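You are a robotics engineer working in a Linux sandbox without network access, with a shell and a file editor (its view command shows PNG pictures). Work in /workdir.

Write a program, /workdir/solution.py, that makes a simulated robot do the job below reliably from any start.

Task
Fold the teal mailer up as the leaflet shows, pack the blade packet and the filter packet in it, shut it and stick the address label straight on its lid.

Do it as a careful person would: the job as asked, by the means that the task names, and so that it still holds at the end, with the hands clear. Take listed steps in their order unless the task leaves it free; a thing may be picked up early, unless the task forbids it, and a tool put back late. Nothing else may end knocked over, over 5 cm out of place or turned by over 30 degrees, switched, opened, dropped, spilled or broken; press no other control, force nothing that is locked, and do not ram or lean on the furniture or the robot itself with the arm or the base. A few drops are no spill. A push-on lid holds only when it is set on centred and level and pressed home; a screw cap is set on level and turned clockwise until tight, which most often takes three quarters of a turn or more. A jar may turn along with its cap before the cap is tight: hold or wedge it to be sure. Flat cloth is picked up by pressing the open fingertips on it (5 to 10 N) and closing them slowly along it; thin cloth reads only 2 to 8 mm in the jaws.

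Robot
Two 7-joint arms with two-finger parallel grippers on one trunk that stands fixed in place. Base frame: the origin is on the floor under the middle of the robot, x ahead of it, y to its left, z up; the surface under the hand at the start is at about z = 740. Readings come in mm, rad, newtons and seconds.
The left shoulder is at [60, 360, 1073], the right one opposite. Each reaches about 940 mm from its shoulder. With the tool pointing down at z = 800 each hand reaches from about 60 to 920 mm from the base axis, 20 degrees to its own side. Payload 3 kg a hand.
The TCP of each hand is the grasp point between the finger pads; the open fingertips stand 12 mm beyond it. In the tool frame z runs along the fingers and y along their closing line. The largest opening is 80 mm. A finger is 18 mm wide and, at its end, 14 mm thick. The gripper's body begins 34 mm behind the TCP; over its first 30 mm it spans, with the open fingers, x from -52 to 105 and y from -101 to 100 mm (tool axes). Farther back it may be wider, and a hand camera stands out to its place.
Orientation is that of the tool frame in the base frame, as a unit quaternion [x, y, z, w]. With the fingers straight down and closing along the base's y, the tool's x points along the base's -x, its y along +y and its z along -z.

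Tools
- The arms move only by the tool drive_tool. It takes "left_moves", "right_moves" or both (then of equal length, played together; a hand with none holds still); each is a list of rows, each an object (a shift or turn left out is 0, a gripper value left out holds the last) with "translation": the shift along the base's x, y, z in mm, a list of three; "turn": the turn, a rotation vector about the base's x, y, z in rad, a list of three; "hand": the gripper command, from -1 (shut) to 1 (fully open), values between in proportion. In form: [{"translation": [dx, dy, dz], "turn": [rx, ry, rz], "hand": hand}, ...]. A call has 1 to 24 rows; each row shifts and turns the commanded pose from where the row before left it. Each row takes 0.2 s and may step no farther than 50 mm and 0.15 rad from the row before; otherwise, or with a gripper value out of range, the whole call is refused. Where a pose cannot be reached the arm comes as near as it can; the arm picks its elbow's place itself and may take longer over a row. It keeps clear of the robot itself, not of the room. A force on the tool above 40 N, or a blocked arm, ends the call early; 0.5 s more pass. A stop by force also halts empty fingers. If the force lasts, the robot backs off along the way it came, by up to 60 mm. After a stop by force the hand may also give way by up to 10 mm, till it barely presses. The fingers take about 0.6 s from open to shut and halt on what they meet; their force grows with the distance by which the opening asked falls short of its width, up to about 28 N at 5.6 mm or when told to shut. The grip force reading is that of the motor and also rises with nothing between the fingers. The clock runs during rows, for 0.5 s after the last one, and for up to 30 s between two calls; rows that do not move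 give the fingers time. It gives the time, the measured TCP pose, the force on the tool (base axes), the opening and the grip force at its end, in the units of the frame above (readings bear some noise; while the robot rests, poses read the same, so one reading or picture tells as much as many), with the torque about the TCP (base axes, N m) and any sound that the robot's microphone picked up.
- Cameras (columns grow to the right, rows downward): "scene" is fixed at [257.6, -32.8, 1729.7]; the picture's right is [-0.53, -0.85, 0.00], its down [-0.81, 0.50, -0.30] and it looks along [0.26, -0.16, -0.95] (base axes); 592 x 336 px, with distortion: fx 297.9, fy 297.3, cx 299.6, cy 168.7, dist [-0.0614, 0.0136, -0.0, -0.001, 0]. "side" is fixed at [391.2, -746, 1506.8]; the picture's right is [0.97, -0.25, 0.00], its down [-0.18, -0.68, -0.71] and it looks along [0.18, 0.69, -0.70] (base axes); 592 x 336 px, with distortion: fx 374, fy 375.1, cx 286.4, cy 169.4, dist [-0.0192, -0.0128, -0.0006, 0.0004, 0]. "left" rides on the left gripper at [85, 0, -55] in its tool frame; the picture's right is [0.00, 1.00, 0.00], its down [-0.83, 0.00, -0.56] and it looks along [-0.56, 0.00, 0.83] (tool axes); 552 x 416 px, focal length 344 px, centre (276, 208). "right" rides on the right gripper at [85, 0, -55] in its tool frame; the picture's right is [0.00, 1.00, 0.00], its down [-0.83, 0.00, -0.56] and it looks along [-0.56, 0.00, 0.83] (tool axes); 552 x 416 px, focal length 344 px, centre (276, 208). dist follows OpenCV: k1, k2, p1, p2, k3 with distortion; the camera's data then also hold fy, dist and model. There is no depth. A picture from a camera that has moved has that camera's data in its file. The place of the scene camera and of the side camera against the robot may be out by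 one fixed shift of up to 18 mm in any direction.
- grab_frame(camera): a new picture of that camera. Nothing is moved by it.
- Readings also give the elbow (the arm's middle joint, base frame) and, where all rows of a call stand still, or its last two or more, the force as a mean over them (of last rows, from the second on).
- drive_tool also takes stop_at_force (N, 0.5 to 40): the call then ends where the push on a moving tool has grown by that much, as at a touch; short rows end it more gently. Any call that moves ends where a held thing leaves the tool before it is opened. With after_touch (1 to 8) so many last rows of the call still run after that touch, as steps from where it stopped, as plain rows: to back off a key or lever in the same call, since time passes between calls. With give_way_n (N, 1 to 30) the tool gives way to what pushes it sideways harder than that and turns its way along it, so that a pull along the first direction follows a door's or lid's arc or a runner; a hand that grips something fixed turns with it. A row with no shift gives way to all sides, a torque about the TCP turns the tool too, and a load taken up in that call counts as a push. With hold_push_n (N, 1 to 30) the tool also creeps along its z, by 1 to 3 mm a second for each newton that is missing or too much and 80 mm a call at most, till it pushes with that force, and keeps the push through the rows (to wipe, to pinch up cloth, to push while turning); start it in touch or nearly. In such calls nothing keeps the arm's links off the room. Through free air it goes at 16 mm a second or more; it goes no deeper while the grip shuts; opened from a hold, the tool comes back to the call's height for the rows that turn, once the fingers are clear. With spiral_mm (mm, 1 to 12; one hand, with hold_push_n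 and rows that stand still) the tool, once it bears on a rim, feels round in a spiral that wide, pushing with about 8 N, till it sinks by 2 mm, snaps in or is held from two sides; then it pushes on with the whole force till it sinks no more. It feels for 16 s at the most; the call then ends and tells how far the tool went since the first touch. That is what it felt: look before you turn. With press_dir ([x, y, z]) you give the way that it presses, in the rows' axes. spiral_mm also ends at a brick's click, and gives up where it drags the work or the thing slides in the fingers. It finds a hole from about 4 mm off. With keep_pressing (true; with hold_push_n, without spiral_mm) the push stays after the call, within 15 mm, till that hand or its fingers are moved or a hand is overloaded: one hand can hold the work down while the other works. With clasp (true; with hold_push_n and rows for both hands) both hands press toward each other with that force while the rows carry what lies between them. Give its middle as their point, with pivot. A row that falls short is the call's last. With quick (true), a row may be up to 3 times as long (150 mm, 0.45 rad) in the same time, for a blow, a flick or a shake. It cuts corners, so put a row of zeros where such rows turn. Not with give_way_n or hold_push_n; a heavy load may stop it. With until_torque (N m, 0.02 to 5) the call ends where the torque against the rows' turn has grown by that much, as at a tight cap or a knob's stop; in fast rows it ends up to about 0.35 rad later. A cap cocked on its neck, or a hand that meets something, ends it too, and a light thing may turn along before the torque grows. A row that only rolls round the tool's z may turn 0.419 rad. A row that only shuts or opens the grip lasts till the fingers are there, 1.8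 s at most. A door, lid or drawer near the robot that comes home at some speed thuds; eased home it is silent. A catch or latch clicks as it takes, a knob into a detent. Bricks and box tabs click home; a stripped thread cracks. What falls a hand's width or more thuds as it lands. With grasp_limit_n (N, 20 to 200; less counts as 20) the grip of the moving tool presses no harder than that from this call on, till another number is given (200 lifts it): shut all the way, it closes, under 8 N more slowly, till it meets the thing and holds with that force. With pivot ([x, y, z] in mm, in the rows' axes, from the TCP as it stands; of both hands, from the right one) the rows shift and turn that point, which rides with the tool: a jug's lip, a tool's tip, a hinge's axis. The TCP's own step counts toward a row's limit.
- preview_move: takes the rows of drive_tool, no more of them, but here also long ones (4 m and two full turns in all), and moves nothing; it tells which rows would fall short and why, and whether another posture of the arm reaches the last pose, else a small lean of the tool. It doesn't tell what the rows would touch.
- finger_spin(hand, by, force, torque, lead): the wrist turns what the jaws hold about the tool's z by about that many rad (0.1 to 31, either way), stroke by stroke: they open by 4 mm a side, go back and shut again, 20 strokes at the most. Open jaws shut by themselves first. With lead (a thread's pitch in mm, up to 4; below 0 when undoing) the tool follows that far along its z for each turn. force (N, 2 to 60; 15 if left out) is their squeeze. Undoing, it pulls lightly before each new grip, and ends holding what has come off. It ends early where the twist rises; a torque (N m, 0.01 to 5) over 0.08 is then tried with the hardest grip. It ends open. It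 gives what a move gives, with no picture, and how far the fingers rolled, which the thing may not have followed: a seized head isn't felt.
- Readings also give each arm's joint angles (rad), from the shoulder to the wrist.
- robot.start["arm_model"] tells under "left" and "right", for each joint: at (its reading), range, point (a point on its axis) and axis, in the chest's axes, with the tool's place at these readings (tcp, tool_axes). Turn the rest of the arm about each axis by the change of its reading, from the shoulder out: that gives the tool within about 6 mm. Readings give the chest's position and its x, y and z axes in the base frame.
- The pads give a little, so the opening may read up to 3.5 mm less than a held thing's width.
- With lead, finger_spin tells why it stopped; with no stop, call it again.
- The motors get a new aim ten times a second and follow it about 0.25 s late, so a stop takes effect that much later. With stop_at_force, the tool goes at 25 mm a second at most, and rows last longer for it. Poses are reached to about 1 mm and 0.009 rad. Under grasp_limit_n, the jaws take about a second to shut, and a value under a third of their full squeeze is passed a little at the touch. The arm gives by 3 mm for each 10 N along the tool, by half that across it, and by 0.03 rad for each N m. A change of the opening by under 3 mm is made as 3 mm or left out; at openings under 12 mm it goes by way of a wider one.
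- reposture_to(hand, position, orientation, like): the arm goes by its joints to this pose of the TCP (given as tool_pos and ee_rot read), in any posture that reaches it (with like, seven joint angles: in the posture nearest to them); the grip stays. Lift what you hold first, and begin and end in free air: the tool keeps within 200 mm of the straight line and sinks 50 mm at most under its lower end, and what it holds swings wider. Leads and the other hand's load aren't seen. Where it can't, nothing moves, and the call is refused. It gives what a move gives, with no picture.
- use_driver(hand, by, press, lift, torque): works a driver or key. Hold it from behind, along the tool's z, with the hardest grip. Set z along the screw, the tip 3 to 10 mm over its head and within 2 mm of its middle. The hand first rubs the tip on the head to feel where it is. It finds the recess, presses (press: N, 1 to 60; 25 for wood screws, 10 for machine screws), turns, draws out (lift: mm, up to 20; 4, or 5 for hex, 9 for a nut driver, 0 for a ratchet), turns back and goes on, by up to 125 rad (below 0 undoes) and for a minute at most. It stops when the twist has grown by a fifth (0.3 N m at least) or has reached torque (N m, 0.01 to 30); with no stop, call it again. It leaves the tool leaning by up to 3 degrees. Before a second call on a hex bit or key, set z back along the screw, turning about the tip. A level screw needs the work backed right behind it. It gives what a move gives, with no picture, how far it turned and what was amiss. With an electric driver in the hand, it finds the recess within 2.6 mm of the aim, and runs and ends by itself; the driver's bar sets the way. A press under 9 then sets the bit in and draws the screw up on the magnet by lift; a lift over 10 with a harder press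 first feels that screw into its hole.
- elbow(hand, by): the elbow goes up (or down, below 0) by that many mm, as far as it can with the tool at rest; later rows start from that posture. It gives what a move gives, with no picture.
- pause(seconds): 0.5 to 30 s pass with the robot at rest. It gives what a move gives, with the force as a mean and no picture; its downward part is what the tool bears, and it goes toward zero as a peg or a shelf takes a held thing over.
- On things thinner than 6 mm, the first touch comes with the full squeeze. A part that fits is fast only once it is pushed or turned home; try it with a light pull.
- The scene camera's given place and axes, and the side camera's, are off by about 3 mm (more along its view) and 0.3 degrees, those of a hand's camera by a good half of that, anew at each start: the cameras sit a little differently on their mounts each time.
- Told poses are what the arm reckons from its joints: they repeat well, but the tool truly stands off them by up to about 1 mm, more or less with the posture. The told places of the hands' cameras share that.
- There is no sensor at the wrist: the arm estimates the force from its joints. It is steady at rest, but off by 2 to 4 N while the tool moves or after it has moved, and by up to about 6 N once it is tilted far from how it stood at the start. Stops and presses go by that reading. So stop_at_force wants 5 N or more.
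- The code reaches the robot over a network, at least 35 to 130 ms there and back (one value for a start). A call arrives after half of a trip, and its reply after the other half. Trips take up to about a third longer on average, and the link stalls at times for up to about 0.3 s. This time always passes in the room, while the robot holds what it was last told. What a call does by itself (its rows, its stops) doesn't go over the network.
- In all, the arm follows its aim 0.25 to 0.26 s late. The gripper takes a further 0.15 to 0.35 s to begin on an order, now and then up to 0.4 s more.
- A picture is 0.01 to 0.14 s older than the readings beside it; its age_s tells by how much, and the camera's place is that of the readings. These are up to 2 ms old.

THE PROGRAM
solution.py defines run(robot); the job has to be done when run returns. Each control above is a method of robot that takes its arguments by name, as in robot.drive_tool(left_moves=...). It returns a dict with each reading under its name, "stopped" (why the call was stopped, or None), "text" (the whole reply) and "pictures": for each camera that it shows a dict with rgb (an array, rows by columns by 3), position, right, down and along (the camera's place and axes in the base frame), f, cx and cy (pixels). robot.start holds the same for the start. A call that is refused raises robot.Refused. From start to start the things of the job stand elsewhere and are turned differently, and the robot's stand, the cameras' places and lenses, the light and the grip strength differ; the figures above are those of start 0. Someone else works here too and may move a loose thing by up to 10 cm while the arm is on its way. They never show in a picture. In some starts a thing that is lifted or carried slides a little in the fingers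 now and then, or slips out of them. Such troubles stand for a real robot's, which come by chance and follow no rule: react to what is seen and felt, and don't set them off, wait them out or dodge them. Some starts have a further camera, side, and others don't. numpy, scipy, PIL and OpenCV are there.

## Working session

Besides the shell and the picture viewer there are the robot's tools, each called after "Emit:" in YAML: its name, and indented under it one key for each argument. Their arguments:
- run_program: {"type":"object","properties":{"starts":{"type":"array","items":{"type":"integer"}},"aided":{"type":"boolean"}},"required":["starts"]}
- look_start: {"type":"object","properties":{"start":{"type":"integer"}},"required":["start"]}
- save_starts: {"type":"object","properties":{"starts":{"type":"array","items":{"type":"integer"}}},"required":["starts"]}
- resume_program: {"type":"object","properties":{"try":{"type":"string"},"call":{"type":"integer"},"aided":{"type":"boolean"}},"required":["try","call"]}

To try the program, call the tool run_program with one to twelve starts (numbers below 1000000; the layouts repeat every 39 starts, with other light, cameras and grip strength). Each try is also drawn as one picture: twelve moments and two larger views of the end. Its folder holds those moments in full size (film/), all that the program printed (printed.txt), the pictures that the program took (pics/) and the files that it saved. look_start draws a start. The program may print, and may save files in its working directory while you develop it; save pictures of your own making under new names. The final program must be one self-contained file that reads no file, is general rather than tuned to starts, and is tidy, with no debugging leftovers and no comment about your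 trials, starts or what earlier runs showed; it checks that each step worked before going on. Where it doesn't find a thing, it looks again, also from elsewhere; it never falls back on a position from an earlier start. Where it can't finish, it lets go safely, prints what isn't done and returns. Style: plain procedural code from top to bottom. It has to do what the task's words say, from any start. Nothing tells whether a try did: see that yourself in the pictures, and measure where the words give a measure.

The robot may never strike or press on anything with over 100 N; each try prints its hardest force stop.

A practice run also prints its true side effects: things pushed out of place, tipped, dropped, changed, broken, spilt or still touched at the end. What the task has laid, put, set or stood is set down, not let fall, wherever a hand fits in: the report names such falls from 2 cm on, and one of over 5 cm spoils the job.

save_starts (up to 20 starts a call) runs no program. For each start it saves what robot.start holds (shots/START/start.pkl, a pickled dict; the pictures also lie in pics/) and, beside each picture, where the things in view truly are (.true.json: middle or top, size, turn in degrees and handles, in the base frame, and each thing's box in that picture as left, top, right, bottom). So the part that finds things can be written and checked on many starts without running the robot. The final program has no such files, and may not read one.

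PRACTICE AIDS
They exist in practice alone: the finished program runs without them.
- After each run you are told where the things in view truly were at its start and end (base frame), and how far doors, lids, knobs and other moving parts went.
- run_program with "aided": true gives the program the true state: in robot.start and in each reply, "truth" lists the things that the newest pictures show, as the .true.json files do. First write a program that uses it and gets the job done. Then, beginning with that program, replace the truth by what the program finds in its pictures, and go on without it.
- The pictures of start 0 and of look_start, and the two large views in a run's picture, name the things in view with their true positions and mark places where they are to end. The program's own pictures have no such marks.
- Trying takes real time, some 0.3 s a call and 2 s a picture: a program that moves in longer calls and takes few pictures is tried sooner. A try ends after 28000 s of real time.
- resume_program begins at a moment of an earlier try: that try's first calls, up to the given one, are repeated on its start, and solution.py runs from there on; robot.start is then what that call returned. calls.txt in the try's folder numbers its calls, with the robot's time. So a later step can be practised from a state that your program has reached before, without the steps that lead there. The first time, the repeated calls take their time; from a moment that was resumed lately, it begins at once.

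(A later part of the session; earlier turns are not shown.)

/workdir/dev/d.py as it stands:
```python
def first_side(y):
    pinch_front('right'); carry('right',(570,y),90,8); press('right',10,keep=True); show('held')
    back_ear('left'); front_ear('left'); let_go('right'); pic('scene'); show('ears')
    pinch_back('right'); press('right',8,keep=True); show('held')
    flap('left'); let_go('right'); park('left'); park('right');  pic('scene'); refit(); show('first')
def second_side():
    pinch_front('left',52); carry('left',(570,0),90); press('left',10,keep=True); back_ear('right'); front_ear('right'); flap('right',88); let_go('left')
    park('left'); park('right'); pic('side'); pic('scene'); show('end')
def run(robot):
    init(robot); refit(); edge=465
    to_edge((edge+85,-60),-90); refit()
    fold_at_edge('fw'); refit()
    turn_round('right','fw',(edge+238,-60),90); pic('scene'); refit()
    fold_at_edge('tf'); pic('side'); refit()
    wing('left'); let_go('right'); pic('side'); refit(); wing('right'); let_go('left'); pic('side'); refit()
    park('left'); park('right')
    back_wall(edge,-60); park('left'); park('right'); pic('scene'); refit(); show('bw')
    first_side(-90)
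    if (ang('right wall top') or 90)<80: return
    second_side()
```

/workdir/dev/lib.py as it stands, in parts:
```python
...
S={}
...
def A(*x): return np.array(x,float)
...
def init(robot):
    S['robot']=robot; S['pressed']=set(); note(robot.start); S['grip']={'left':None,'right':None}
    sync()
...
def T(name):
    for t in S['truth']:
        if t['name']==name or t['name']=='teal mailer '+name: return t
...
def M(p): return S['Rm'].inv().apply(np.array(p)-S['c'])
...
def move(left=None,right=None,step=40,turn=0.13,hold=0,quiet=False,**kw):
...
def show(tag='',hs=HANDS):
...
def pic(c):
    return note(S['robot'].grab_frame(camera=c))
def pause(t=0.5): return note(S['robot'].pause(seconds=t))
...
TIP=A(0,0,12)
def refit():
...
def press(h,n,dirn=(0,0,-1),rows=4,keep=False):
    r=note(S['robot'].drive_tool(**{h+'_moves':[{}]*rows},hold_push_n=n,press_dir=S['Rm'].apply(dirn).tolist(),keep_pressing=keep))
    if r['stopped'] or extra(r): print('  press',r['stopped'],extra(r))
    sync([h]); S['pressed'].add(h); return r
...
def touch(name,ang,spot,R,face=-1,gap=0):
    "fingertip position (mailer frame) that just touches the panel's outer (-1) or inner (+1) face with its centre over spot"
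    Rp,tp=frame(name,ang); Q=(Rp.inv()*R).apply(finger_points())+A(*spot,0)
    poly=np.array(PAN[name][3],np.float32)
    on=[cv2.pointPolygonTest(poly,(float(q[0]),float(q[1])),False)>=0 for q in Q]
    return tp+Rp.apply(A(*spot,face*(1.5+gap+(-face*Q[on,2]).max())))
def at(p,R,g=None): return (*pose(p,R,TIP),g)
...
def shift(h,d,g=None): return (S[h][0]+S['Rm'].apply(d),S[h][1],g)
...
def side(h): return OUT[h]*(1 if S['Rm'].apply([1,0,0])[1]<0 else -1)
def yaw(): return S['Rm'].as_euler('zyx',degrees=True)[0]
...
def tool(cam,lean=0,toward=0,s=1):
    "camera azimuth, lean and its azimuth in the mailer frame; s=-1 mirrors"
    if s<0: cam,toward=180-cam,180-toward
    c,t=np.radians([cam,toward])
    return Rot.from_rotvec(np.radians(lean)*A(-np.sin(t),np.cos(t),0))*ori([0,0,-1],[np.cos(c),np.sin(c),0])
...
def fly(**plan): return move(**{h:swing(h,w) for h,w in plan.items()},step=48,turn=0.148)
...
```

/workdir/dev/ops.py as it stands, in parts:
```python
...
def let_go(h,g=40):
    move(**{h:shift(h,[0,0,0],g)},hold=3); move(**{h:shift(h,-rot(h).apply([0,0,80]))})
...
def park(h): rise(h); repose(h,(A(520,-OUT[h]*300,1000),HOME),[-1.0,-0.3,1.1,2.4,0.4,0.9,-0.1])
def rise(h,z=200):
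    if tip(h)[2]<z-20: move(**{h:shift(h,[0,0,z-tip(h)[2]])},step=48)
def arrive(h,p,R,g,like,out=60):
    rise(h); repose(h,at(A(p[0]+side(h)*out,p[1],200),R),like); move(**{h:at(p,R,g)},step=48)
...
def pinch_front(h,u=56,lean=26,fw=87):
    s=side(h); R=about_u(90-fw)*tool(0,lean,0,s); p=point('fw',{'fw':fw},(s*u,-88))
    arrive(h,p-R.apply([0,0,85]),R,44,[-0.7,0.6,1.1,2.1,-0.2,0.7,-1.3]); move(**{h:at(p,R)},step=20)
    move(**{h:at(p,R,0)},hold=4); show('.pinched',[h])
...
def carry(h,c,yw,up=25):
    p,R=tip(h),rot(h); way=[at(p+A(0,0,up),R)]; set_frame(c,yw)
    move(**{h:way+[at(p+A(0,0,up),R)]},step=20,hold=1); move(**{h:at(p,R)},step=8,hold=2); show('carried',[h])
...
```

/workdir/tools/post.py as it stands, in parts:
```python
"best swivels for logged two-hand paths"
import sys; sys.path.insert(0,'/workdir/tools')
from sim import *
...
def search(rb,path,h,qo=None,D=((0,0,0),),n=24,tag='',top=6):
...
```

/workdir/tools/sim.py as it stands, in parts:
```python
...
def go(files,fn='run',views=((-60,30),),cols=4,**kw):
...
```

View /workdir/runs/036_start31/film.png

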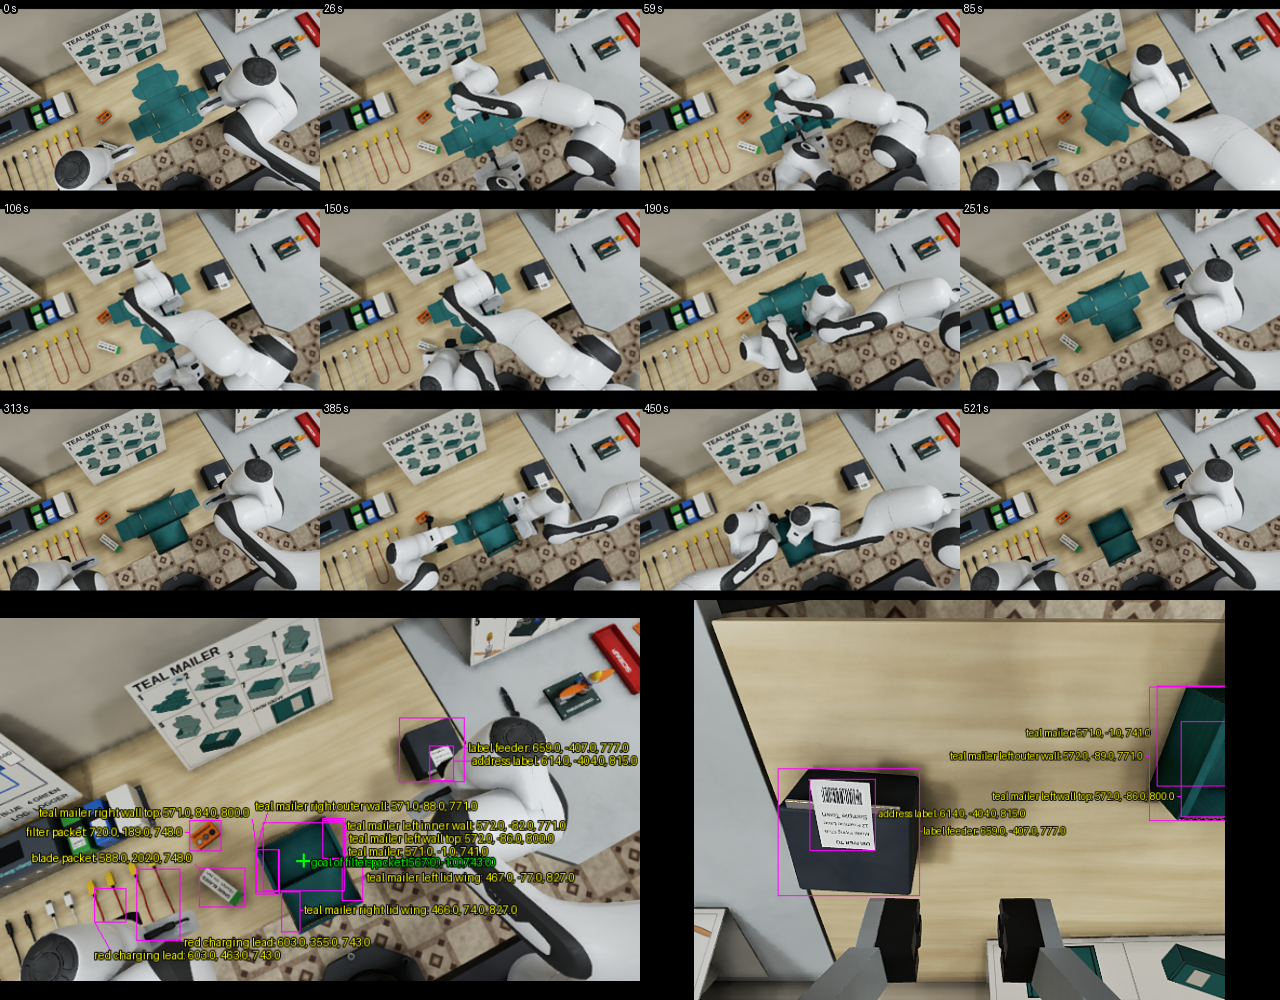

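```bash
cd /workdir && cat >> dev/ops.py <<'E'
def pack_one(name,width,across,cam,spot,h='left'):
    t=T(name); p=M(t['centre']); a=t['yaw']-yaw()+(0 if across else 90)
    a=cam+(a-cam+90)%180-90; R=tool(a)
    fly(**{h:at(A(p[0],p[1],130),R,80)}); move(**{h:at(A(p[0],p[1],6),R)},step=25); move(**{h:shift(h,[0,0,0],0)},hold=4); show('.gripped',[h])
    move(**{h:at(A(p[0],p[1],150),R)},step=30); R=tool(cam)
    fly(**{h:at(A(*spot,150),R)}); move(**{h:[at(A(*spot,60),R),at(A(*spot,17),R)]},step=15); show('in',[h])
    move(**{h:shift(h,[0,0,0],width+7)},hold=4); move(**{h:shift(h,[0,0,110])},step=30); show('packed',[h]); print([(n,M(T(n)['centre']).round(),T(n)['yaw']) for n in('blade packet','filter packet') if T(n)])
def pack():
    pack_one('blade packet',34,True,0,(0,2))
    R=tool(90); fly(left=at(A(0,-32,127),R,40)); move(left=[at(A(0,-32,50),R),at(A(0,-32,16.5),R)],step=20); move(left=at(A(0,2,16.5),R),step=6,hold=1); show('pushed',['left'])
    move(left=[shift('left',[0,-5,0]),shift('left',[0,-5,120])],step=30)
    pack_one('filter packet',62,False,90,(0,-14))
def hold_side(h,v=10,n=8):
    s=side(h); R=tool(0,45,0,s); p=A(s*89.5,v,61.5)
    arrive(h,p+A(s*10,0,60),R,0,[-0.7,0.6,1.1,2.1,-0.2,0.7,-1.3],out=20); move(**{h:at(p+A(0,0,5),R)},step=15); press(h,n,keep=True); show('.side held',[h])
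def lift_lid(h,top=56):
    s=side(h); R=tool(90,48,90); st={'bw':89}
    def on(t,gap=0): return touch('lid',{**st,'lid':t},(s*40,200),R,gap=gap)
    p=on(-86,4); arrive(h,p+A(0,35,90),R,0,[-0.7,0.6,1.1,2.4,-0.2,0.7,0],out=0)
    move(**{h:[at(p+A(0,35,0),R),at(p,R)]},step=20); show('under',[h])
    move(**{h:[at(on(t),R) for t in np.linspace(-80,0,9)]},step=20); show('upright',[h])
    move(**{h:[at(on(t),R) for t in np.linspace(8,top,6)]},step=20); show('forward',[h]); pause(10)
    move(**{h:[at(on(t),R) for t in np.linspace(top,-10,6)]},step=25); move(**{h:shift(h,[0,20,60])}); show('sprung',[h])
def tuck_in(h):
    s=side(h); R=tool(0,0,0,s); st={'bw':89}
    def astride(t,depth,slope):
        "one fingertip on the lid, the other on the tuck flap, depth under the lid's front edge; the flap slope degrees off plumb"
        k=np.radians(t); v,z=55-104.6*np.sin(k),59.5+104.6*np.cos(k)-depth
        back=55-(z-59.5)*np.tan(k)+1.5/np.cos(k); front=v-depth*np.tan(np.radians(slope))-1.6
        g=min(80,back-front); return at(A(s*10,back-g/2,z),R,g)
    w=astride(-8,30,70); fly(**{h:(w[0]+A(0,0,60),w[1],80)}); move(**{h:w},step=15); show('astride',[h])
    move(**{h:[astride(t,30,70) for t in (0,10,20,30,40)]},step=12); show('40',[h])
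    move(**{h:[astride(48,30,25),astride(54,29,10),astride(59,28,2)]},step=4,hold=3); show('59',[h])
    move(**{h:[astride(63,25,2),astride(67,22,2),astride(71,19,2)]},step=3,hold=2); show('71',[h])
    g=S['last'][h+'_finger_gap']
    move(**{h:at(A(s*10,-28-40,59.5+83*np.tan(np.radians(17))+1.5),R,80)},step=6); show('front',[h])
    move(**{h:at(A(s*10,-34-40,65),R)},step=4); show('low',[h]); press(h,8); show('pressed',[h]); press(h,18); show('pressed',[h])
    move(**{h:shift(h,[0,0,12])},step=3,hold=3); show('eased',[h]); move(**{h:shift(h,[0,0,120])},step=15); show('off',[h])
E
cat > /tmp/t.py <<'E'
import sys; sys.path.insert(0,'/workdir/tools')
from post import *
def f(G,rb):
    globals().update({k:v for k,v in G.items() if k not in('PAN','H','P')})
    S['q']=0; i=rb.K.index('lid'); rb.mx[i]=np.radians(136)
    init(rb); refit(); park('left'); park('right'); pack(); rise('left'); hold_side('right'); lift_lid('left'); tuck_in('left')
rb=go(['dev/lib.py','dev/ops.py','dev/d.py'],fn=f,c=(570,0),yaw=90,edge=465,lock='lr',things=('blade packet','filter packet'),rest={'fw':89,'tf':94,'llw':94,'rlw':94,'bw':89,'lid':-76,'lfe':90,'rfe':90,'lbe':90,'rbe':90},views=((10,15),),cols=5)
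E
python3 /tmp/t.py 2>&1 | sed 's/[lr][fb]e=[0-9]* //g; s/[lr]\(iw\|ow\|wt\)=\(89\|90\|91\) //g' | cut -c1-220
```

```text
   click l
   click r
10.6 .gripped | l tip[214.0, -4.0, 6.0] F[0.0, 0.0, -0.0] g33.8 | box[0, 0, 2] y90.0 t0 | bw=84 fw=89 llw=94 lid=-80 rlw=94 tf=94
        F/l:35 F/r:28 Lf+/blade packet:28 Lf-/blade packet:28 
16.1 in | l tip[0.0, 2.0, 16.9] F[0.0, -0.0, -0.3] g33.8 | box[0, 0, 2] y90.0 t0 | bw=84 fw=89 llw=94 lid=-81 rlw=94 tf=94
        F/l:38 Lf+/blade packet:28 Lf-/blade packet:28 
18.9 packed | l tip[0.0, 2.0, 127.0] F[-0.0, -0.0, -0.0] g41.0 | box[0, 0, 2] y90.0 t0 | bw=84 fw=89 llw=94 lid=-80 rlw=94 tf=94
        F/l:30 Lf+/blade packet:28 Lf-/blade packet:28 
[('blade packet', array([-0.,  2., 12.]), 90.0), ('filter packet', array([ 181., -151.,    8.]), -72.0)]
25.4 pushed | l tip[-0.0, 2.0, 16.5] F[-0.0, -0.2, 0.1] g40.0 | box[0, 0, 2] y90.0 t0 | bw=84 fw=89 llw=94 lid=-80 rlw=94 tf=94
        F/l:21 Lf+/blade packet:2 Lf-/blade packet:2 
31.6 .gripped | l tip[181.0, -151.0, 6.0] F[0.0, 0.0, -0.0] g61.7 | box[0, 0, 2] y90.0 t0 | bw=84 fw=89 llw=94 lid=-80 rlw=94 tf=94
        F/l:42 Lf+/filter packet:28 Lf-/filter packet:28 
37.1 in | l tip[0.0, -14.0, 17.0] F[0.0, -0.0, -0.2] g61.7 | box[0, 0, 2] y90.0 t0 | bw=84 fw=89 llw=94 lid=-80 rlw=94 tf=94
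        F/l:41 Lf+/filter packet:28 Lf-/filter packet:28 
39.9 packed | l tip[0.0, -14.0, 127.0] F[0.0, -0.0, -0.0] g69.0 | box[0, 0, 2] y90.0 t0 | bw=84 fw=89 llw=94 lid=-80 rlw=94 tf=94
        F/l:30 Lf+/filter packet:28 Lf-/filter packet:28 
[('blade packet', array([-0., 28., 12.]), 90.0), ('filter packet', array([ -0., -14.,  12.]), -90.0)]
47.1 .side held | r tip[-89.8, 10.0, 59.1] F[-1.7, -0.0, 7.9] g0.0 | box[0, 0, 2] y90.0 t0 | bw=84 fw=89 llw=94 lid=-80 rlw=94 tf=94
        F/l:39 F/r:44 Rf+/lwt:3 Rf-/lwt:3 
51.7 under | l tip[40.0, 144.7, 32.9] F[0.2, 1.0, 0.5] g0.0 | box[0, 0, 2] y90.0 t0 | bw=86 fw=89 llw=94 lid=-80 rlw=94 tf=110
        F/l:99 F/r:9 Lblock/tf:1 Rf+/lwt:4 Rf-/lwt:4 
54.2 upright | l tip[40.0, 64.2, 147.3] F[0.1, 0.3, -0.3] g0.0 | box[9, -30, 21] y76.8 t22 | bw=92 fw=89 llw=94 lid=-69 rlw=94 tf=94
        F/l:22 F/r:9 Lblock/tf:1 Lf+mid/lid:0 Lf+/lid:1 Lf-mid/lid:1 Lf-/lid:3 Rf+/lwt:4 Rf-/lwt:6 
55.9 forward | l tip[39.9, -14.9, 113.2] F[-0.4, 1.1, 1.9] g0.0 | box[10, -72, 51] y75.8 t67 | bw=83 fw=89 llw=94 lid=-122 rlw=94 tf=99
        F/l:21 F/r:2 Lblock/tf:3 Lbody/tf:6 Lf-mid/lid:1 Lf-/lid:1 
59.1 sprung | l tip[40.0, 100.3, 204.2] F[0.0, -0.0, -0.0] g0.0 | box[16, -35, 2] y78.8 t0 | bw=83 fw=89 llw=94 lid=-87 rlw=94 tf=94
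        F/l:34 F/r:9 Lblock/tf:5 Lbody/lid:1 Lf-mid/lid:1 Lf-/lid:1 Rcam/table:8 
64.5 astride | l tip[10.0, 26.9, 133.1] F[0.0, 0.0, 0.0] g80.0 | box[16, -35, 2] y78.8 t0 | bw=84 fw=89 llw=94 lid=-87 rlw=94 tf=94
        F/l:16 F/r:9 Rcam/table:8 !arms=(69.0, 'l5.1/l5.1')
66.8 40 | l tip[10.0, -25.1, 109.6] F[0.0, 0.0, 0.0] g80.0 | box[16, -35, 2] y78.8 t0 | bw=84 fw=89 llw=94 lid=-87 rlw=94 tf=94
        F/l:11 F/r:9 Rcam/table:8 !arms=(49.0, 'l5.1/l5.1')
69.5 59 | l tip[10.0, -11.2, 85.4] F[-0.0, -0.0, 0.0] g52.1 | box[16, -35, 2] y78.8 t0 | bw=84 fw=89 llw=94 lid=-87 rlw=94 tf=94
        F/l:4 F/r:9 Rcam/table:8 !arms=(31.0, 'l5.1/l5.1')
71.6 71 | l tip[10.0, -15.1, 74.6] F[-0.0, 0.0, 0.0] g62.1 | box[16, -35, 2] y78.8 t0 | bw=84 fw=89 llw=94 lid=-87 rlw=94 tf=94
        F/l:2 F/r:9 Rcam/table:8 !arms=(28.0, 'l5.1/l5.1')
74.1 front | l tip[10.0, -68.0, 86.4] F[-0.0, 0.0, -0.0] g80.0 | box[16, -35, 2] y78.8 t0 | bw=84 fw=89 llw=94 lid=-87 rlw=94 tf=94
        F/l:6 F/r:9 Rcam/table:8 !arms=(30.0, 'l5.1/l5.1')
75.8 low | l tip[10.0, -74.0, 65.0] F[-0.0, 0.0, 0.0] g80.0 | box[16, -35, 2] y78.8 t0 | bw=84 fw=89 llw=94 lid=-87 rlw=94 tf=94
        F/l:4 F/r:9 Rcam/table:8 !arms=(41.0, 'l5.6/l5.1')
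82.1 pressed | l tip[10.0, -73.9, 19.5] F[-0.0, -0.3, 8.0] g80.0 | box[16, -35, 2] y78.8 t0 | bw=84 fw=89 llw=94 lid=-87 rlw=94 tf=94
        F/l:8 F/r:9 Lf-/blade packet:8 Rcam/table:8 !arms=(29.0, 'l5.6/l5.1')
83.5 pressed | l tip[10.0, -73.8, 18.9] F[-0.0, -0.5, 18.0] g80.0 | box[16, -35, 2] y78.8 t0 | bw=84 fw=89 llw=94 lid=-87 rlw=94 tf=94
        F/l:18 F/r:9 Lf-/blade packet:18 Rcam/table:8 !arms=(28.0, 'l5.6/l5.1')
85.4 eased | l tip[10.0, -74.0, 27.6] F[0.0, 0.0, -0.0] g80.0 | box[16, -35, 2] y78.8 t0 | bw=84 fw=89 llw=94 lid=-87 rlw=94 tf=94
        F/l:17 F/r:9 Lf-/blade packet:17 Rcam/table:8 !arms=(29.0, 'l5.6/l5.1')
87.5 off | l tip[10.0, -74.0, 147.6] F[0.0, 0.0, -0.0] g80.0 | box[16, -35, 2] y78.8 t0 | bw=84 fw=89 llw=94 lid=-87 rlw=94 tf=94
        F/l:16 F/r:9 Rcam/table:8 !arms=(33.0, 'l5.6/l5.1')
calls 46 time 88 cpu 10
```

```bash
cd /workdir && python3 - <<'E'
s=open('dev/ops.py').read()
s=s[:s.index('def hold_side')]+'''def shut_lid():
    Rb=tool(90,42,-90); st={'bw':89}; u=14*side('left'); ub=6*side('right')
    def on(t,gap=0):
        R=tool(90,np.interp(t,[-80,-40,55,72,90],[52,46,40,36,20]),90)
        return at(touch('lid',{**st,'lid':t},(u,np.interp(t,[-80,-40,50],[208,200,196])),R,gap=gap),R,0)
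    arrive('right',A(ub,-70,110),Rb,80,[-0.3,0.6,0.6,1.5,-0.3,1.2,-0.2],out=0); move(right=at(A(ub,-56.5,63),Rb),step=15); press('right',18,rows=6,keep=True); show('held')
    w=on(-88,4); p=M(w[0]+w[1].apply(TIP)); R=S['Rm'].inv()*w[1]; arrive('left',p+A(0,30,90),R,0,[-0.7,0.6,1.1,2.4,-0.2,0.7,0],out=0)
    move(left=[at(p+A(0,30,0),R),w],step=20); show('under')
    move(left=[on(t) for t in np.linspace(-80,-40,5)],step=15); show('-40')
    move(left=[on(t) for t in np.linspace(-30,0,4)],step=20); show('upright')
    move(left=[on(t) for t in np.linspace(8,48,5)],step=20); show('forward')
    move(right=[at(A(ub,-66,70),Rb),at(A(ub,-80,100),Rb)],step=15); move(left=on(56),right=at(A(ub,-70,88),Rb),step=8); show('56')
    move(right=at(A(ub,-48,80),Rb),step=5); show('bent')
    move(left=[on(t) for t in(61,66,71)],right=[at(A(ub,v,z),Rb) for v,z in((-49,74),(-50,70),(-52,68))],step=4,hold=1); show('entered')
    move(right=[shift('right',[0,-20,15]),shift('right',[60*side('right'),-30,60]),shift('right',[200*side('right'),0,140])],step=30)
    move(left=[on(t) for t in(76,82,88)],step=4); show('88'); press('left',8); show('pressed'); press('left',18); show('pressed')
    move(left=shift('left',[0,0,14]),step=3,hold=3); show('eased'); move(left=shift('left',[0,0,120]),step=15); show('off')
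'''
open('dev/ops.py','w').write(s)
E
cat > /tmp/t.py <<'E'
import sys; sys.path.insert(0,'/workdir/tools')
from post import *
def f(G,rb):
    globals().update({k:v for k,v in G.items() if k not in('PAN','H','P')})
    S['q']=1; i=rb.K.index('lid'); rb.mx[i]=np.radians(136)
    init(rb); refit(); park('left'); park('right'); shut_lid()
rb=go(['dev/lib.py','dev/ops.py','dev/d.py'],fn=f,c=(570,0),yaw=90,edge=465,lock='lr',rest={'fw':89,'tf':94,'llw':94,'rlw':94,'bw':89,'lid':-76,'lfe':90,'rfe':90,'lbe':90,'rbe':90},views=((10,15),),cols=5)
E
python3 /tmp/t.py 2>&1 | sed 's/[lr][fb]e=[0-9]* //g; s/[lr]\(iw\|ow\|wt\)=\(89\|90\|91\) //g' | cut -c1-290
```

```text
   click l
   click r
   reposture failed right [ 0.3  1.3  0.4  0.4 -0.   2.1  0.6]
10.8 held | l tip[300.0, 50.0, 248.0] F[-0.0, 0.0, 0.0] g80.0 | r tip[-6.0, -57.1, 56.5] F[-0.0, -3.5, 17.8] g80.0 q[-1.  -0.3  1.1  2.4  0.4  0.9 -0.2] [0.3 1.3 0.3 0.6 0.  1.9 0.5] | box[0, 0, 2] y90.0 t0 | bw=84 fw=92 llw=94 lid=-80 rlw=94 tf=94
        F/l:35 F/r:90 Rf+/fw:8 Rf-/fw:8 !right_unreach=(-27.48, '')
15.3 under | l tip[14.0, 151.4, 38.6] F[0.0, 0.0, 0.0] g0.0 | r tip[-6.0, -57.6, 55.5] F[-0.0, -6.5, 17.9] g80.0 q[-1.  -1.1  2.2  2.6  0.4 -0.3  1.2] [0.3 1.3 0.3 0.6 0.  1.9 0.5] | box[0, 1, 2] y90.0 t0 | bw=85 fw=92 llw=94 lid=-81 rlw=94 tf=95
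        F/l:64 F/r:19 Rf+/fw:9 Rf-/fw:9 
17.8 -40 | l tip[14.0, 120.9, 119.0] F[0.0, 1.5, -0.3] g0.0 | r tip[-6.0, -57.7, 55.0] F[-0.0, -7.1, 17.9] g80.0 q[-1.  -0.8  2.   2.6  0.3 -0.2  1. ] [0.3 1.3 0.3 0.6 0.  1.9 0.5] | box[0, 1, 2] y90.0 t0 | bw=92 fw=92 llw=94 lid=-44 rlw=94 tf=94
        F/l:11 F/r:19 Lf+/lid:1 Lf-mid/lid:0 Lf-/lid:1 Rf+/fw:9 Rf-/fw:9 
19.1 upright | l tip[14.0, 65.0, 145.4] F[0.0, 1.9, -1.0] g0.0 | r tip[-6.0, -57.6, 54.6] F[-0.1, -6.1, 17.2] g80.0 q[-1.2 -0.7  2.   2.5  0.2 -0.1  0.9] [0.3 1.3 0.3 0.6 0.  1.9 0.5] | box[0, 2, 2] y90.0 t1 | bw=92 fw=92 llw=94 lwt=88 lid=-4 rlw=94 rwt=88 tf=94
        F/l:19 F/r:21 Lf+/lid:1 Lf-/lid:3 Rf+/fw:10 Rf-/fw:10 
  STOP 40 N on right
20.4 forward | l tip[14.0, 10.1, 131.0] F[-0.0, 1.6, 0.9] g0.0 | r tip[-6.0, -57.1, 51.1] F[-0.0, -3.1, 2.5] g80.0 q[-1.5 -0.7  2.2  2.3  0.1 -0.1  0.8] [0.3 1.3 0.3 0.6 0.  1.9 0.5] | box[0, 4, 2] y89.9 t0 | bw=92 fw=92 llw=94 lwt=88 lid=33 rlw=94 rwt=88 tf=94
        F/l:19 F/r:19 Lf+/lid:1 Lf-/lid:3 Rf+/fw:23 Rf-/fw:21 !arms=(79.0, 'l7.12/l5.4')
23.2 56 | l tip[14.0, -12.6, 109.7] F[-0.2, 1.1, 1.9] g0.0 | r tip[-6.0, -70.0, 88.0] F[0.0, -0.0, 0.0] g80.0 q[-1.6 -0.7  2.3  2.3  0.1 -0.1  0.9] [0.3 1.2 0.4 0.8 0.  1.8 0.5] | box[0, 5, 2] y90.0 t1 | bw=92 fw=89 llw=94 lwt=88 lid=54 rlw=94 rwt=88 tf=94
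        F/l:11 F/r:12 Lf+/lid:1 Lf-/lid:4 Rf+/fw:0 !right_unreach=(-35.25, '')
24.7 bent | l tip[14.0, -11.8, 109.4] F[0.2, 5.9, -0.1] g0.0 | r tip[-6.0, -48.8, 80.5] F[0.1, -5.1, 2.0] g80.0 q[-1.6 -0.7  2.3  2.3  0.1 -0.1  0.9] [0.4 1.4 0.3 0.5 0.  1.9 0.5] | box[0, 5, 2] y90.0 t0 | bw=92 fw=89 llw=94 lwt=88 lid=54 rlw=94 rwt=88 tf=106
        F/l:6 F/r:9 Lblock/Rcam:5 Lf+/lid:2 Lf-/lid:2 Rf+/tf:0 Rf-/tf:1 !right_unreach=(-23.16, '') !arms=(77.0, 'l6.10/l5.3')
  STOP 40 N on left
26.3 entered | l tip[14.0, -16.4, 99.7] F[-0.1, 3.6, 0.4] g0.0 | r tip[-6.0, -56.3, 71.6] F[0.2, -3.9, 2.6] g80.0 q[-1.7 -0.7  2.4  2.2  0.  -0.1  0.9] [0.4 1.4 0.3 0.5 0.  1.9 0.5] | box[0, 5, 2] y89.9 t0 | bw=92 fw=83 llw=94 lid=62 rlw=94 tf=95
        F/l:41 F/r:27 Lblock/Rcam:9 Lf+/lid:17 Lf-/lid:17 Rf+/tf:11 Rf-/tf:10 !arms=(63.0, 'l6.10/l5.4') !right_unreach=(-3.52, '')
  STOP 40 N on left
29.8 abort | l tip[14.1, -18.2, 99.5] F[-0.1, 1.3, 2.3] g0.0 | r tip[-206.0, -55.7, 211.1] F[0.0, -0.0, -0.0] g80.0 q[-1.8 -0.7  2.4  2.2  0.  -0.   0.8] [ 0.3  1.7  0.2  0.1 -0.   2.7  0.3] | box[0, 4, 2] y89.8 t1 | bw=92 fw=83 llw=94 lid=62 rlw=94 tf=92
        F/l:42 F/r:29 Lblock/Rcam:2 Lf+/lid:19 Lf-/lid:22 !right_unreach=(-310.95, '') !arms=(73.0, 'l6.10/l5.4') !right_lim=(0.0, 'j4')
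calls 18 time 30 cpu 6
```

```bash
cd /workdir && python3 - <<'E'
s=open('dev/ops.py').read()
s=s.replace("Rb=tool(90,42,-90); st={'bw':89}; u=14*side('left'); ub=6*side('right')","Rb=tool(-90,34,-90); st={'bw':90}; u=20*side('left'); ub=6*side('right')")
s=s.replace("R=tool(90,np.interp(t,[-80,-40,55,72,90],[52,46,40,36,20]),90)","R=tool(-90,np.interp(t,[-80,-40,55,72,90],[46,44,42,42,25]),90)")
s=s.replace("[-0.3,0.6,0.6,1.5,-0.3,1.2,-0.2],out=0","S.get('lb',[-0.3,0.6,0.6,1.5,-0.3,1.2,-2.9]),out=0").replace("[-0.7,0.6,1.1,2.4,-0.2,0.7,0],out=0","S.get('la',[-0.7,0.3,1.1,2.4,-0.2,0.3,-2.6]),out=0")
open('dev/ops.py','w').write(s)
E
cat > /tmp/t.py <<'E'
import sys; sys.path.insert(0,'/workdir/tools')
from post import *
def f(G,rb):
    globals().update({k:v for k,v in G.items() if k not in('PAN','H','P')})
    S['q']=1; i=rb.K.index('lid'); rb.mx[i]=np.radians(136)
    init(rb); refit(); park('left'); park('right'); 
    def sh(tag='',*a,**k): marks[tag]=len(rb.path); sh0(tag,*a,**k)
    sh0=G['show']; G['show']=sh
    shut_lid()
marks={}
rb=go(['dev/lib.py','dev/ops.py','dev/d.py'],fn=f,c=(535,-40),yaw=90,edge=465,lock='lr',rest={'fw':89,'tf':94,'llw':94,'rlw':94,'bw':89,'lid':-76,'lfe':90,'rfe':90,'lbe':90,'rbe':90},views=((10,15),),cols=5)
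P=rb.path[marks['under']:marks['entered']]
search(rb,P,'right'); search(rb,P,'left')
print(rb.arm['left'].lim)
E
python3 /tmp/t.py 2>&1 | sed 's/[lr][fb]e=[0-9]* //g; s/[lr]\(iw\|ow\|wt\)=\(88\|89\|90\|91\) //g' | cut -c1-290
```

```text
   click l
   click r
11.0 held | l tip[340.0, 15.0, 248.0] F[-0.0, 0.0, 0.0] g80.0 | r tip[-6.0, -56.6, 58.8] F[0.0, -0.6, 17.9] g80.0 q[-1.  -0.3  1.1  2.4  0.4  0.9 -0.2] [ 0.   1.   0.6  1.3 -0.2  1.4 -2.5] | box[0, 0, 2] y90.0 t0 | bw=84 fw=90 llw=94 lid=-80 rlw=94 tf=94
        F/l:35 F/r:49 Rf+/fw:8 Rf-/fw:8 
16.1 under | l tip[20.0, 150.8, 38.6] F[0.0, 0.0, 0.0] g0.0 | r tip[-6.0, -56.5, 57.7] F[0.0, -0.2, 17.8] g80.0 q[-0.9 -1.   2.1  2.6  0.  -0.2 -1.6] [ 0.   1.   0.6  1.3 -0.2  1.4 -2.5] | box[0, 0, 2] y90.0 t0 | bw=84 fw=91 llw=94 lid=-80 rlw=94 tf=94
        F/l:49 F/r:18 Rf+/fw:8 Rf-/fw:8 
18.6 -40 | l tip[20.0, 118.8, 120.1] F[0.1, 1.3, -0.5] g0.0 | r tip[-6.0, -57.1, 57.2] F[-0.0, -3.5, 17.9] g80.0 q[-0.9 -0.8  1.9  2.6 -0.1 -0.1 -1.8] [ 0.   1.   0.6  1.3 -0.2  1.4 -2.5] | box[0, 0, 2] y90.0 t0 | bw=92 fw=92 llw=94 lid=-43 rlw=94 tf=94
        F/l:11 F/r:18 Lf+/lid:1 Lf-/lid:1 Rf+/fw:8 Rf-/fw:8 
19.9 upright | l tip[20.0, 62.4, 145.5] F[0.1, 1.9, -1.2] g0.0 | r tip[-6.0, -57.7, 57.0] F[-0.0, -6.6, 17.9] g80.0 q[-1.1 -0.7  1.9  2.5 -0.2 -0.1 -1.8] [ 0.   1.   0.6  1.3 -0.2  1.4 -2.5] | box[0, 1, 2] y90.0 t1 | bw=92 fw=92 llw=94 lid=-4 rlw=94 tf=94
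        F/l:19 F/r:19 Lf+/lid:1 Lf-/lid:1 Rf+/fw:10 Rf-/fw:10 
21.4 forward | l tip[20.0, -7.2, 117.1] F[-0.0, 1.4, 1.2] g0.0 | r tip[-6.0, -56.9, 56.8] F[-0.0, -2.5, 17.9] g80.0 q[-1.4 -0.8  2.1  2.3 -0.2 -0.1 -1.9] [ 0.   1.   0.6  1.3 -0.2  1.4 -2.5] | box[0, 1, 2] y90.0 t0 | bw=92 fw=92 llw=94 lid=46 rlw=94 tf=94
        F/l:19 F/r:19 Lf+/lid:2 Lf-/lid:1 Rf+/fw:10 Rf-/fw:10 
23.6 56 | l tip[20.0, -13.9, 109.1] F[0.1, 1.2, 1.9] g0.0 | r tip[-6.0, -70.0, 88.0] F[-0.0, -0.0, 0.0] g80.0 q[-1.5 -0.8  2.2  2.3 -0.2 -0.1 -1.9] [ 0.   1.   0.6  1.3 -0.2  1.5 -2.5] | box[0, 1, 2] y90.1 t0 | bw=92 fw=89 llw=94 lid=54 rlw=94 tf=94
        F/l:8 F/r:16 Lf+/lid:2 Lf-/lid:2 Rf+/fw:2 Rf-/fw:3 
25.1 bent | l tip[20.0, -13.7, 109.3] F[0.1, 1.9, 3.0] g0.0 | r tip[-6.0, -48.3, 79.9] F[-0.1, -1.7, -0.7] g80.0 q[-1.5 -0.8  2.2  2.3 -0.2 -0.1 -1.9] [ 0.   1.   0.6  1.4 -0.2  1.4 -2.5] | box[0, 2, 2] y90.1 t0 | bw=92 fw=89 llw=94 lid=54 rlw=94 tf=113
        F/l:4 F/r:6 Lf+/lid:2 Lf-/lid:3 Rf+/tf:1 Rf-/tf:0 
27.0 entered | l tip[20.1, -23.1, 92.3] F[0.3, 3.9, 3.9] g0.0 | r tip[-6.0, -52.4, 67.7] F[-0.1, -2.4, -1.8] g80.0 q[-1.5 -0.8  2.2  2.2 -0.3 -0.1 -1.8] [ 0.   1.   0.6  1.4 -0.2  1.4 -2.5] | box[0, 2, 2] y90.0 t0 | bw=92 fw=89 llw=94 lid=69 rlw=94 tf=112
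        F/l:9 F/r:3 Lf+/lid:4 Lf-/lid:4 Rf+/tf:2 Rf-/tf:3 
31.6 88 | l tip[20.0, -29.5, 68.1] F[0.1, 1.3, 2.1] g0.0 | r tip[-206.0, -52.0, 208.0] F[0.0, -0.0, -0.0] g80.0 q[-1.9 -0.7  2.6  2.1 -0.1  0.1 -2.2] [-0.4  0.6  0.7  1.7 -0.2  1.6 -2.8] | box[0, 1, 2] y89.9 t0 | bw=92 fw=89 llw=94 lid=86 rlw=94 tf=94
        F/l:6 F/r:29 Lf+/lid:3 Lf-/lid:2 Rf+/tf:1 Rf-/tf:2 
34.2 pressed | l tip[20.0, -29.7, 60.4] F[0.0, 0.4, 8.0] g0.0 | r tip[-206.0, -52.0, 208.0] F[0.0, -0.0, -0.0] g80.0 q[-1.9 -0.7  2.6  2.1 -0.   0.1 -2.3] [-0.4  0.6  0.7  1.7 -0.2  1.6 -2.8] | box[0, 1, 2] y89.9 t0 | bw=92 fw=89 llw=94 lid=92 rlw=94 tf=94
        F/l:8 Lf+/lid:4 Lf-/lid:4 
35.6 pressed | l tip[20.0, -29.7, 60.3] F[0.0, -0.0, 18.0] g0.0 | r tip[-206.0, -52.0, 208.0] F[0.0, -0.0, -0.0] g80.0 q[-1.9 -0.7  2.6  2.1  0.1  0.1 -2.4] [-0.4  0.6  0.7  1.7 -0.2  1.6 -2.8] | box[0, 1, 2] y89.9 t0 | bw=92 fw=89 llw=94 lid=92 rlw=94 tf=94
        F/l:18 Lf+/lid:9 Lf-/lid:9 
37.7 eased | l tip[20.0, -29.5, 71.3] F[0.0, 1.2, 1.6] g0.0 | r tip[-206.0, -52.0, 208.0] F[0.0, -0.0, -0.0] g80.0 q[-1.8 -0.7  2.5  2.1  0.3  0.1 -2.5] [-0.4  0.6  0.7  1.7 -0.2  1.6 -2.8] | box[0, 1, 2] y89.9 t0 | bw=92 fw=89 llw=94 lid=84 rlw=94 tf=95
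        F/l:15 Lf+/lid:8 Lf-/lid:8 
39.8 off | l tip[20.0, -29.8, 191.0] F[0.0, 0.0, -0.0] g0.0 | r tip[-206.0, -52.0, 208.0] F[0.0, -0.0, -0.0] g80.0 q[-1.5 -0.5  2.2  2.2  0.3  0.3 -2.6] [-0.4  0.6  0.7  1.7 -0.2  1.6 -2.8] | box[0, 1, 2] y89.9 t0 | bw=92 fw=89 llw=94 lid=42 rlw=94 tf=94
        F/l:16 Lf+/lid:1 Lf-/lid:1 
calls 22 time 40 cpu 5
 right
   2.67 [0.4, 0.9, 0.1, 1.3, 0.2, 1.4, -2.8] [(0.8, 999)]
   2.37 [0.7, 1.0, -0.4, 1.3, 0.5, 1.5, -2.9] [(0.71, 999)]
   2.33 [0.0, 1.0, 0.6, 1.3, -0.2, 1.4, -2.5] [(0.7, 999)]
   1.83 [1.0, 1.2, -0.9, 1.3, 1.0, 1.7, -3.1] [(0.55, 999)]
   1.67 [-0.2, 1.2, 1.0, 1.3, -0.6, 1.5, -2.3] [(0.5, 999)]
   0.93 [-0.3, 1.6, 1.4, 1.3, -1.0, 1.8, -2.2] [(0.28, 999)]
 left
   2.03 [1.9, 0.6, -0.9, 2.4, -1.6, 0.2, -0.4] [(0.61, 999)]
   2.03 [1.4, 0.4, -0.4, 2.4, -1.7, 0.5, -0.4] [(0.61, 999)]
   2.00 [0.9, 0.4, 0.1, 2.4, -1.8, 0.7, -0.5] [(0.6, 999)]
   2.00 [0.4, 0.5, 0.6, 2.4, -1.9, 0.9, -0.5] [(0.6, 999)]
   1.93 [-0.0, 0.7, 1.0, 2.4, -2.0, 1.2, -0.6] [(0.58, 999)]
   1.60 [2.3, 1.2, -0.9, 2.4, 1.5, 0.0, -2.8] [(0.48, 999)]
[[-2.86234  2.86234]
 [-1.72788  1.72788]
 [-2.86234  2.86234]
 [ 0.10472  3.03687]
 [-2.86234  2.86234]
 [-0.57596  3.12414]
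 [-3.64774  2.07694]]
```

```bash
cd /workdir && sed -i "s/S.get('la',\[-0.7,0.3,1.1,2.4,-0.2,0.3,-2.6\])/[0.4,0.5,0.6,2.4,-1.9,0.9,-0.5]/; s/S.get('lb',\[-0.3,0.6,0.6,1.5,-0.3,1.2,-2.9\])/[0.0,1.0,0.6,1.3,-0.2,1.4,-2.5]/" dev/ops.py && python3 /tmp/t.py 2>&1 | grep '!' | cut -c1-200; cat > dev/e1.py <<'E'
def run(robot):
    init(robot); pic('scene'); refit()
    pinch_front('left',52); carry('left',(535,-40),90,8); let_go('left'); park('left'); pic('scene'); refit()
    pack(); park('left'); pic('scene'); refit(); show('packed')
    shut_lid(); pic('side'); park('left'); pause(5); pic('scene'); show('end')
    for t in S['truth']:
        if 'label' in t['name']: print(t)
E
tools/mk dev/e1.py; tail -3 runs/036_start31/calls.txt
```

```text
        F/l:9 F/r:3 Lf+/lid:4 Lf-/lid:4 Rf+/tf:2 Rf-/tf:3 !arms=(74.0, 'l5.8/l5.1')
215 521.2 s reposture_to
216 521.3 s grab_frame
217 521.4 s grab_frame
```

Emit:
resume_program:
  try: "036_start31"
  call: 217
  aided: true

```text
start 31: the program ran to its end; ended at 633 s after 59 calls; force stops 0; side effects: none; picture: runs/037_start31/film.png
truly, at the start (base frame, mm): teal mailer middle [595.0, -122.0, 741.0], turned -90.0 degrees; blade packet middle [574.0, 214.0, 748.0], turned 47.0 degrees; teal mailer inside top [599.0, -122.0, 743.0], turned -90.0 degrees; filter packet middle [721.0, 181.0, 748.0], turned -72.0 degrees; address label middle [614.0, -404.0, 815.0], turned -94.0 degrees; teal mailer right front ear middle [514.0, -231.0, 741.0], turned to -0.0 degrees (shut 90.0, open 0.0); teal mailer right outer wall middle [595.0, -240.0, 741.0], turned to -0.0 degrees (shut 90.0, open 0.0); teal mailer right wall top middle [596.0, -272.0, 741.0], turned to 0.0 degrees (shut 90.0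, open 0.0); teal mailer right inner wall middle [596.0, -304.0, 741.0], turned to 0.0 degrees (shut 90.0, open 0.0); teal mailer left inner wall middle [594.0, 59.0, 741.0], turned to 0.0 degrees (shut 90.0, open 0.0); teal mailer front wall middle [512.0, -123.0, 741.0], turned to 0.0 degrees (shut 90.0, open 0.0); teal mailer left wall top middle [594.0, 28.0, 741.0], turned to 0.0 degrees (shut 90.0, open 0.0); label feeder middle [659.0, -407.0, 777.0], turned -94.0 degrees; teal mailer left front ear middle [512.0, -14.0, 741.0], turned to -0.0 degrees (shut 90.0, open 0.0); teal mailer right back ear middle [677.0, -230.0, 741.0], turned to 0.0 degrees (shut 90.0, open 0.0); teal mailer left outer wall middle [594.0, -5.0, 741.0], turned to -0.0 degrees (shut 90.0, open 0.0)
truly, at the end (base frame, mm): teal mailer middle [554.0, -39.0, 741.0], turned 88.0 degrees; blade packet middle [525.0, -38.0, 751.0], turned 88.0 degrees; teal mailer inside top [550.0, -39.0, 743.0], turned 88.0 degrees; filter packet middle [569.0, -41.0, 751.0], turned -92.0 degrees; address label middle [614.0, -404.0, 815.0], turned -94.0 degrees; teal mailer left lid wing middle [549.0, -115.0, 829.0], turned to 93.9 degrees (shut 90.0, open 0.0); teal mailer left wall top middle [552.0, -125.0, 800.0], turned to 89.2 degrees (shut 90.0, open 0.0); teal mailer left front ear middle [582.0, -125.0, 769.0], turned to 89.5 degrees (shut 90.0, open 0.0); teal mailer left outer wall middle [552.0, -128.0, 771.0], turned to 89.5 degrees (shut 90.0, open 0.0); teal mailer tuck flap middle [581.0, -40.0, 862.0], turned to 103.8 degrees (shut 90.0, open 0.0); teal mailer left inner wall middle [552.0, -121.0, 771.0], turned to 90.1 degrees (shut 90.0, open 0.0); teal mailer left back ear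 middle [522.0, -124.0, 769.0], turned to 89.5 degrees (shut 90.0, open 0.0); teal mailer lid middle [534.0, -39.0, 841.0], turned to 36.5 degrees (shut 90.0, open 0.0); label feeder middle [659.0, -407.0, 777.0], turned -94.0 degrees; red charging lead middle [603.0, 355.0, 743.0]; teal mailer front wall middle [608.0, -41.0, 770.0], turned to 89.5 degrees (shut 90.0, open 0.0)
truly, parts that move: teal mailer right front ear turns from 90 (shut) to 0 (open) degrees: -0 at the start, -53.1 to 149.1 on the way, 89.5 at the end; teal mailer right outer wall turns from 90 (shut) to 0 (open) degrees: -0 at the start, -2 to 90.5 on the way, 89.5 at the end; teal mailer right wall top turns from 90 (shut) to 0 (open) degrees: 0 at the start, -0.3 to 99 on the way, 88.6 at the end; teal mailer right inner wall turns from 90 (shut) to 0 (open) degrees: 0 at the start, -0.1 to 110.8 on the way, 90.7 at the end; teal mailer left inner wall turns from 90 (shut) to 0 (open) degrees: 0 at the start, 0 to 105.5 on the way, 90.1 at the end; teal mailer front wall turns from 90 (shut) to 0 (open) degrees: 0 at the start, 0 to 153.2 on the way, 89.5 at the end; teal mailer left wall top turns from 90 (shut) to 0 (open) degrees: 0 at the start, 0 to 99 on the way, 89.2 at the end; teal mailer left front ear turns from 90 (shut) to 0 (open) degrees: -0 at the start, -53.1 to 149.3 on the way, 89.5 at the end
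90 lwt=89 lid=-9 rfe=90 rlw=95 rwt=89 tf=94
605.3 forward | l tip[19.9, -7.4, 117.3] F[2.1, 1.4, 4.0] g0.0 | r tip[-5.7, -60.7, 58.0] F[-4.7, -2.6, 17.9] g79.9 | box[1, 0, 5] y90.0 t4 | bw=91 fw=91 lfe=90 liw=90 llw=94 lwt=89 lid=44 rfe=90 rlw=95 rwt=89 tf=94
607.7 56 | l tip[20.0, -14.1, 109.0] F[1.9, 1.1, 2.2] g0.0 | r tip[-6.7, -70.2, 87.9] F[-1.8, -0.1, -4.3] g79.9 | box[0, -11, 1] y90.0 t0 | bw=91 fw=91 lfe=90 llw=94 lwt=89 lid=49 riw=91 rlw=95 row=90 rwt=89 tf=99
609.3 bent | l tip[20.2, -14.0, 108.7] F[2.0, 1.0, 3.2] g0.0 | r tip[-6.5, -47.7, 80.4] F[-1.4, -1.2, -0.7] g79.9 | box[0, -11, 1] y90.0 t0 | bw=91 fw=91 lfe=90 liw=90 llw=94 lwt=89 lid=49 riw=91 rlw=95 rwt=89 tf=130
611.4 entered | l tip[19.9, -23.2, 92.1] F[0.7, 1.0, 5.2] g0.0 | r tip[-6.5, -52.9, 67.8] F[-0.7, -0.2, -2.9] g79.9 | box[0, -10, 1] y90.0 t0 | bw=91 fw=91 lfe=90 llw=94 lwt=89 lid=66 riw=91 rlw=95 row=90 rwt=89 tf=133
616.5 88 | l tip[19.7, -29.8, 68.2] F[1.6, -0.4, 4.4] g0.0 | r tip[-206.2, -51.9, 208.0] F[0.1, 0.5, -3.0] g79.9 | box[0, -11, 1] y90.0 t0 | bw=91 fw=90 llw=94 lid=86 rbe=90 rfe=90 riw=91 rlw=95 row=90 rwt=89 tf=103
617.9 pressed | l tip[19.8, -29.9, 64.2] F[1.3, -1.0, 3.9] g0.0 | r tip[-206.2, -51.9, 208.0] F[0.2, 0.6, -2.8] g79.9 | box[0, -11, 1] y90.0 t0 | bw=91 fw=90 llw=94 lid=90 rbe=90 rfe=90 riw=91 rlw=95 row=90 rwt=89 tf=103
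619.3 pressed | l tip[19.5, -29.9, 61.8] F[5.6, 2.2, 17.0] g0.0 | r tip[-206.1, -51.6, 208.2] F[0.3, 0.7, -2.8] g79.9 | box[0, -11, 1] y90.0 t0 | bw=91 fw=90 llw=94 lid=92 rbe=90 rfe=90 riw=91 rlw=95 row=90 rwt=89 tf=103
621.5 eased | l tip[20.3, -29.9, 69.0] F[0.2, -1.5, 1.5] g0.0 | r tip[-206.1, -51.9, 208.0] F[0.8, -0.5, -3.4] g79.9 | box[0, -11, 1] y90.0 t0 | bw=91 fw=90 llw=94 lid=85 rbe=90 rfe=90 riw=91 rlw=95 row=90 rwt=89 tf=103
623.7 off | l tip[20.5, -30.2, 188.3] F[0.3, -0.1, 0.8] g0.0 | r tip[-206.2, -52.1, 207.9] F[-0.0, 0.2, -4.6] g79.9 | box[1, -18, 1] y88.0 t0 | bw=91 fw=90 llw=94 lwt=89 lid=36 rfe=90 riw=91 rlw=95 row=90 rwt=89 tf=104
632.5 end | l tip[339.1, 16.2, 247.3] F[0.4, -0.9, 0.5] g0.0 | r tip[-206.2, -51.9, 208.0] F[-1.1, -0.9, -3.4] g79.9 | box[1, -18, 1] y88.0 t0 | fw=90 lbe=90 lfe=90 liw=90 llw=94 low=90 lwt=89 lid=36 tf=104
{'name': 'address label', 'centre': [614.0, -404.0, 815.0], 'size': [50.0, 75.0, 0.0], 'yaw': -94.0, 'tilt': 1, 'foot_top_z': [814.0, 816.0]}
{'name': 'label feeder', 'centre': [659.0, -407.0, 777.0], 'size': [120.0, 118.0, 75.0], 'yaw': -94.0, 'tilt': 0, 'foot_top_z': [740.0, 815.0]}
```

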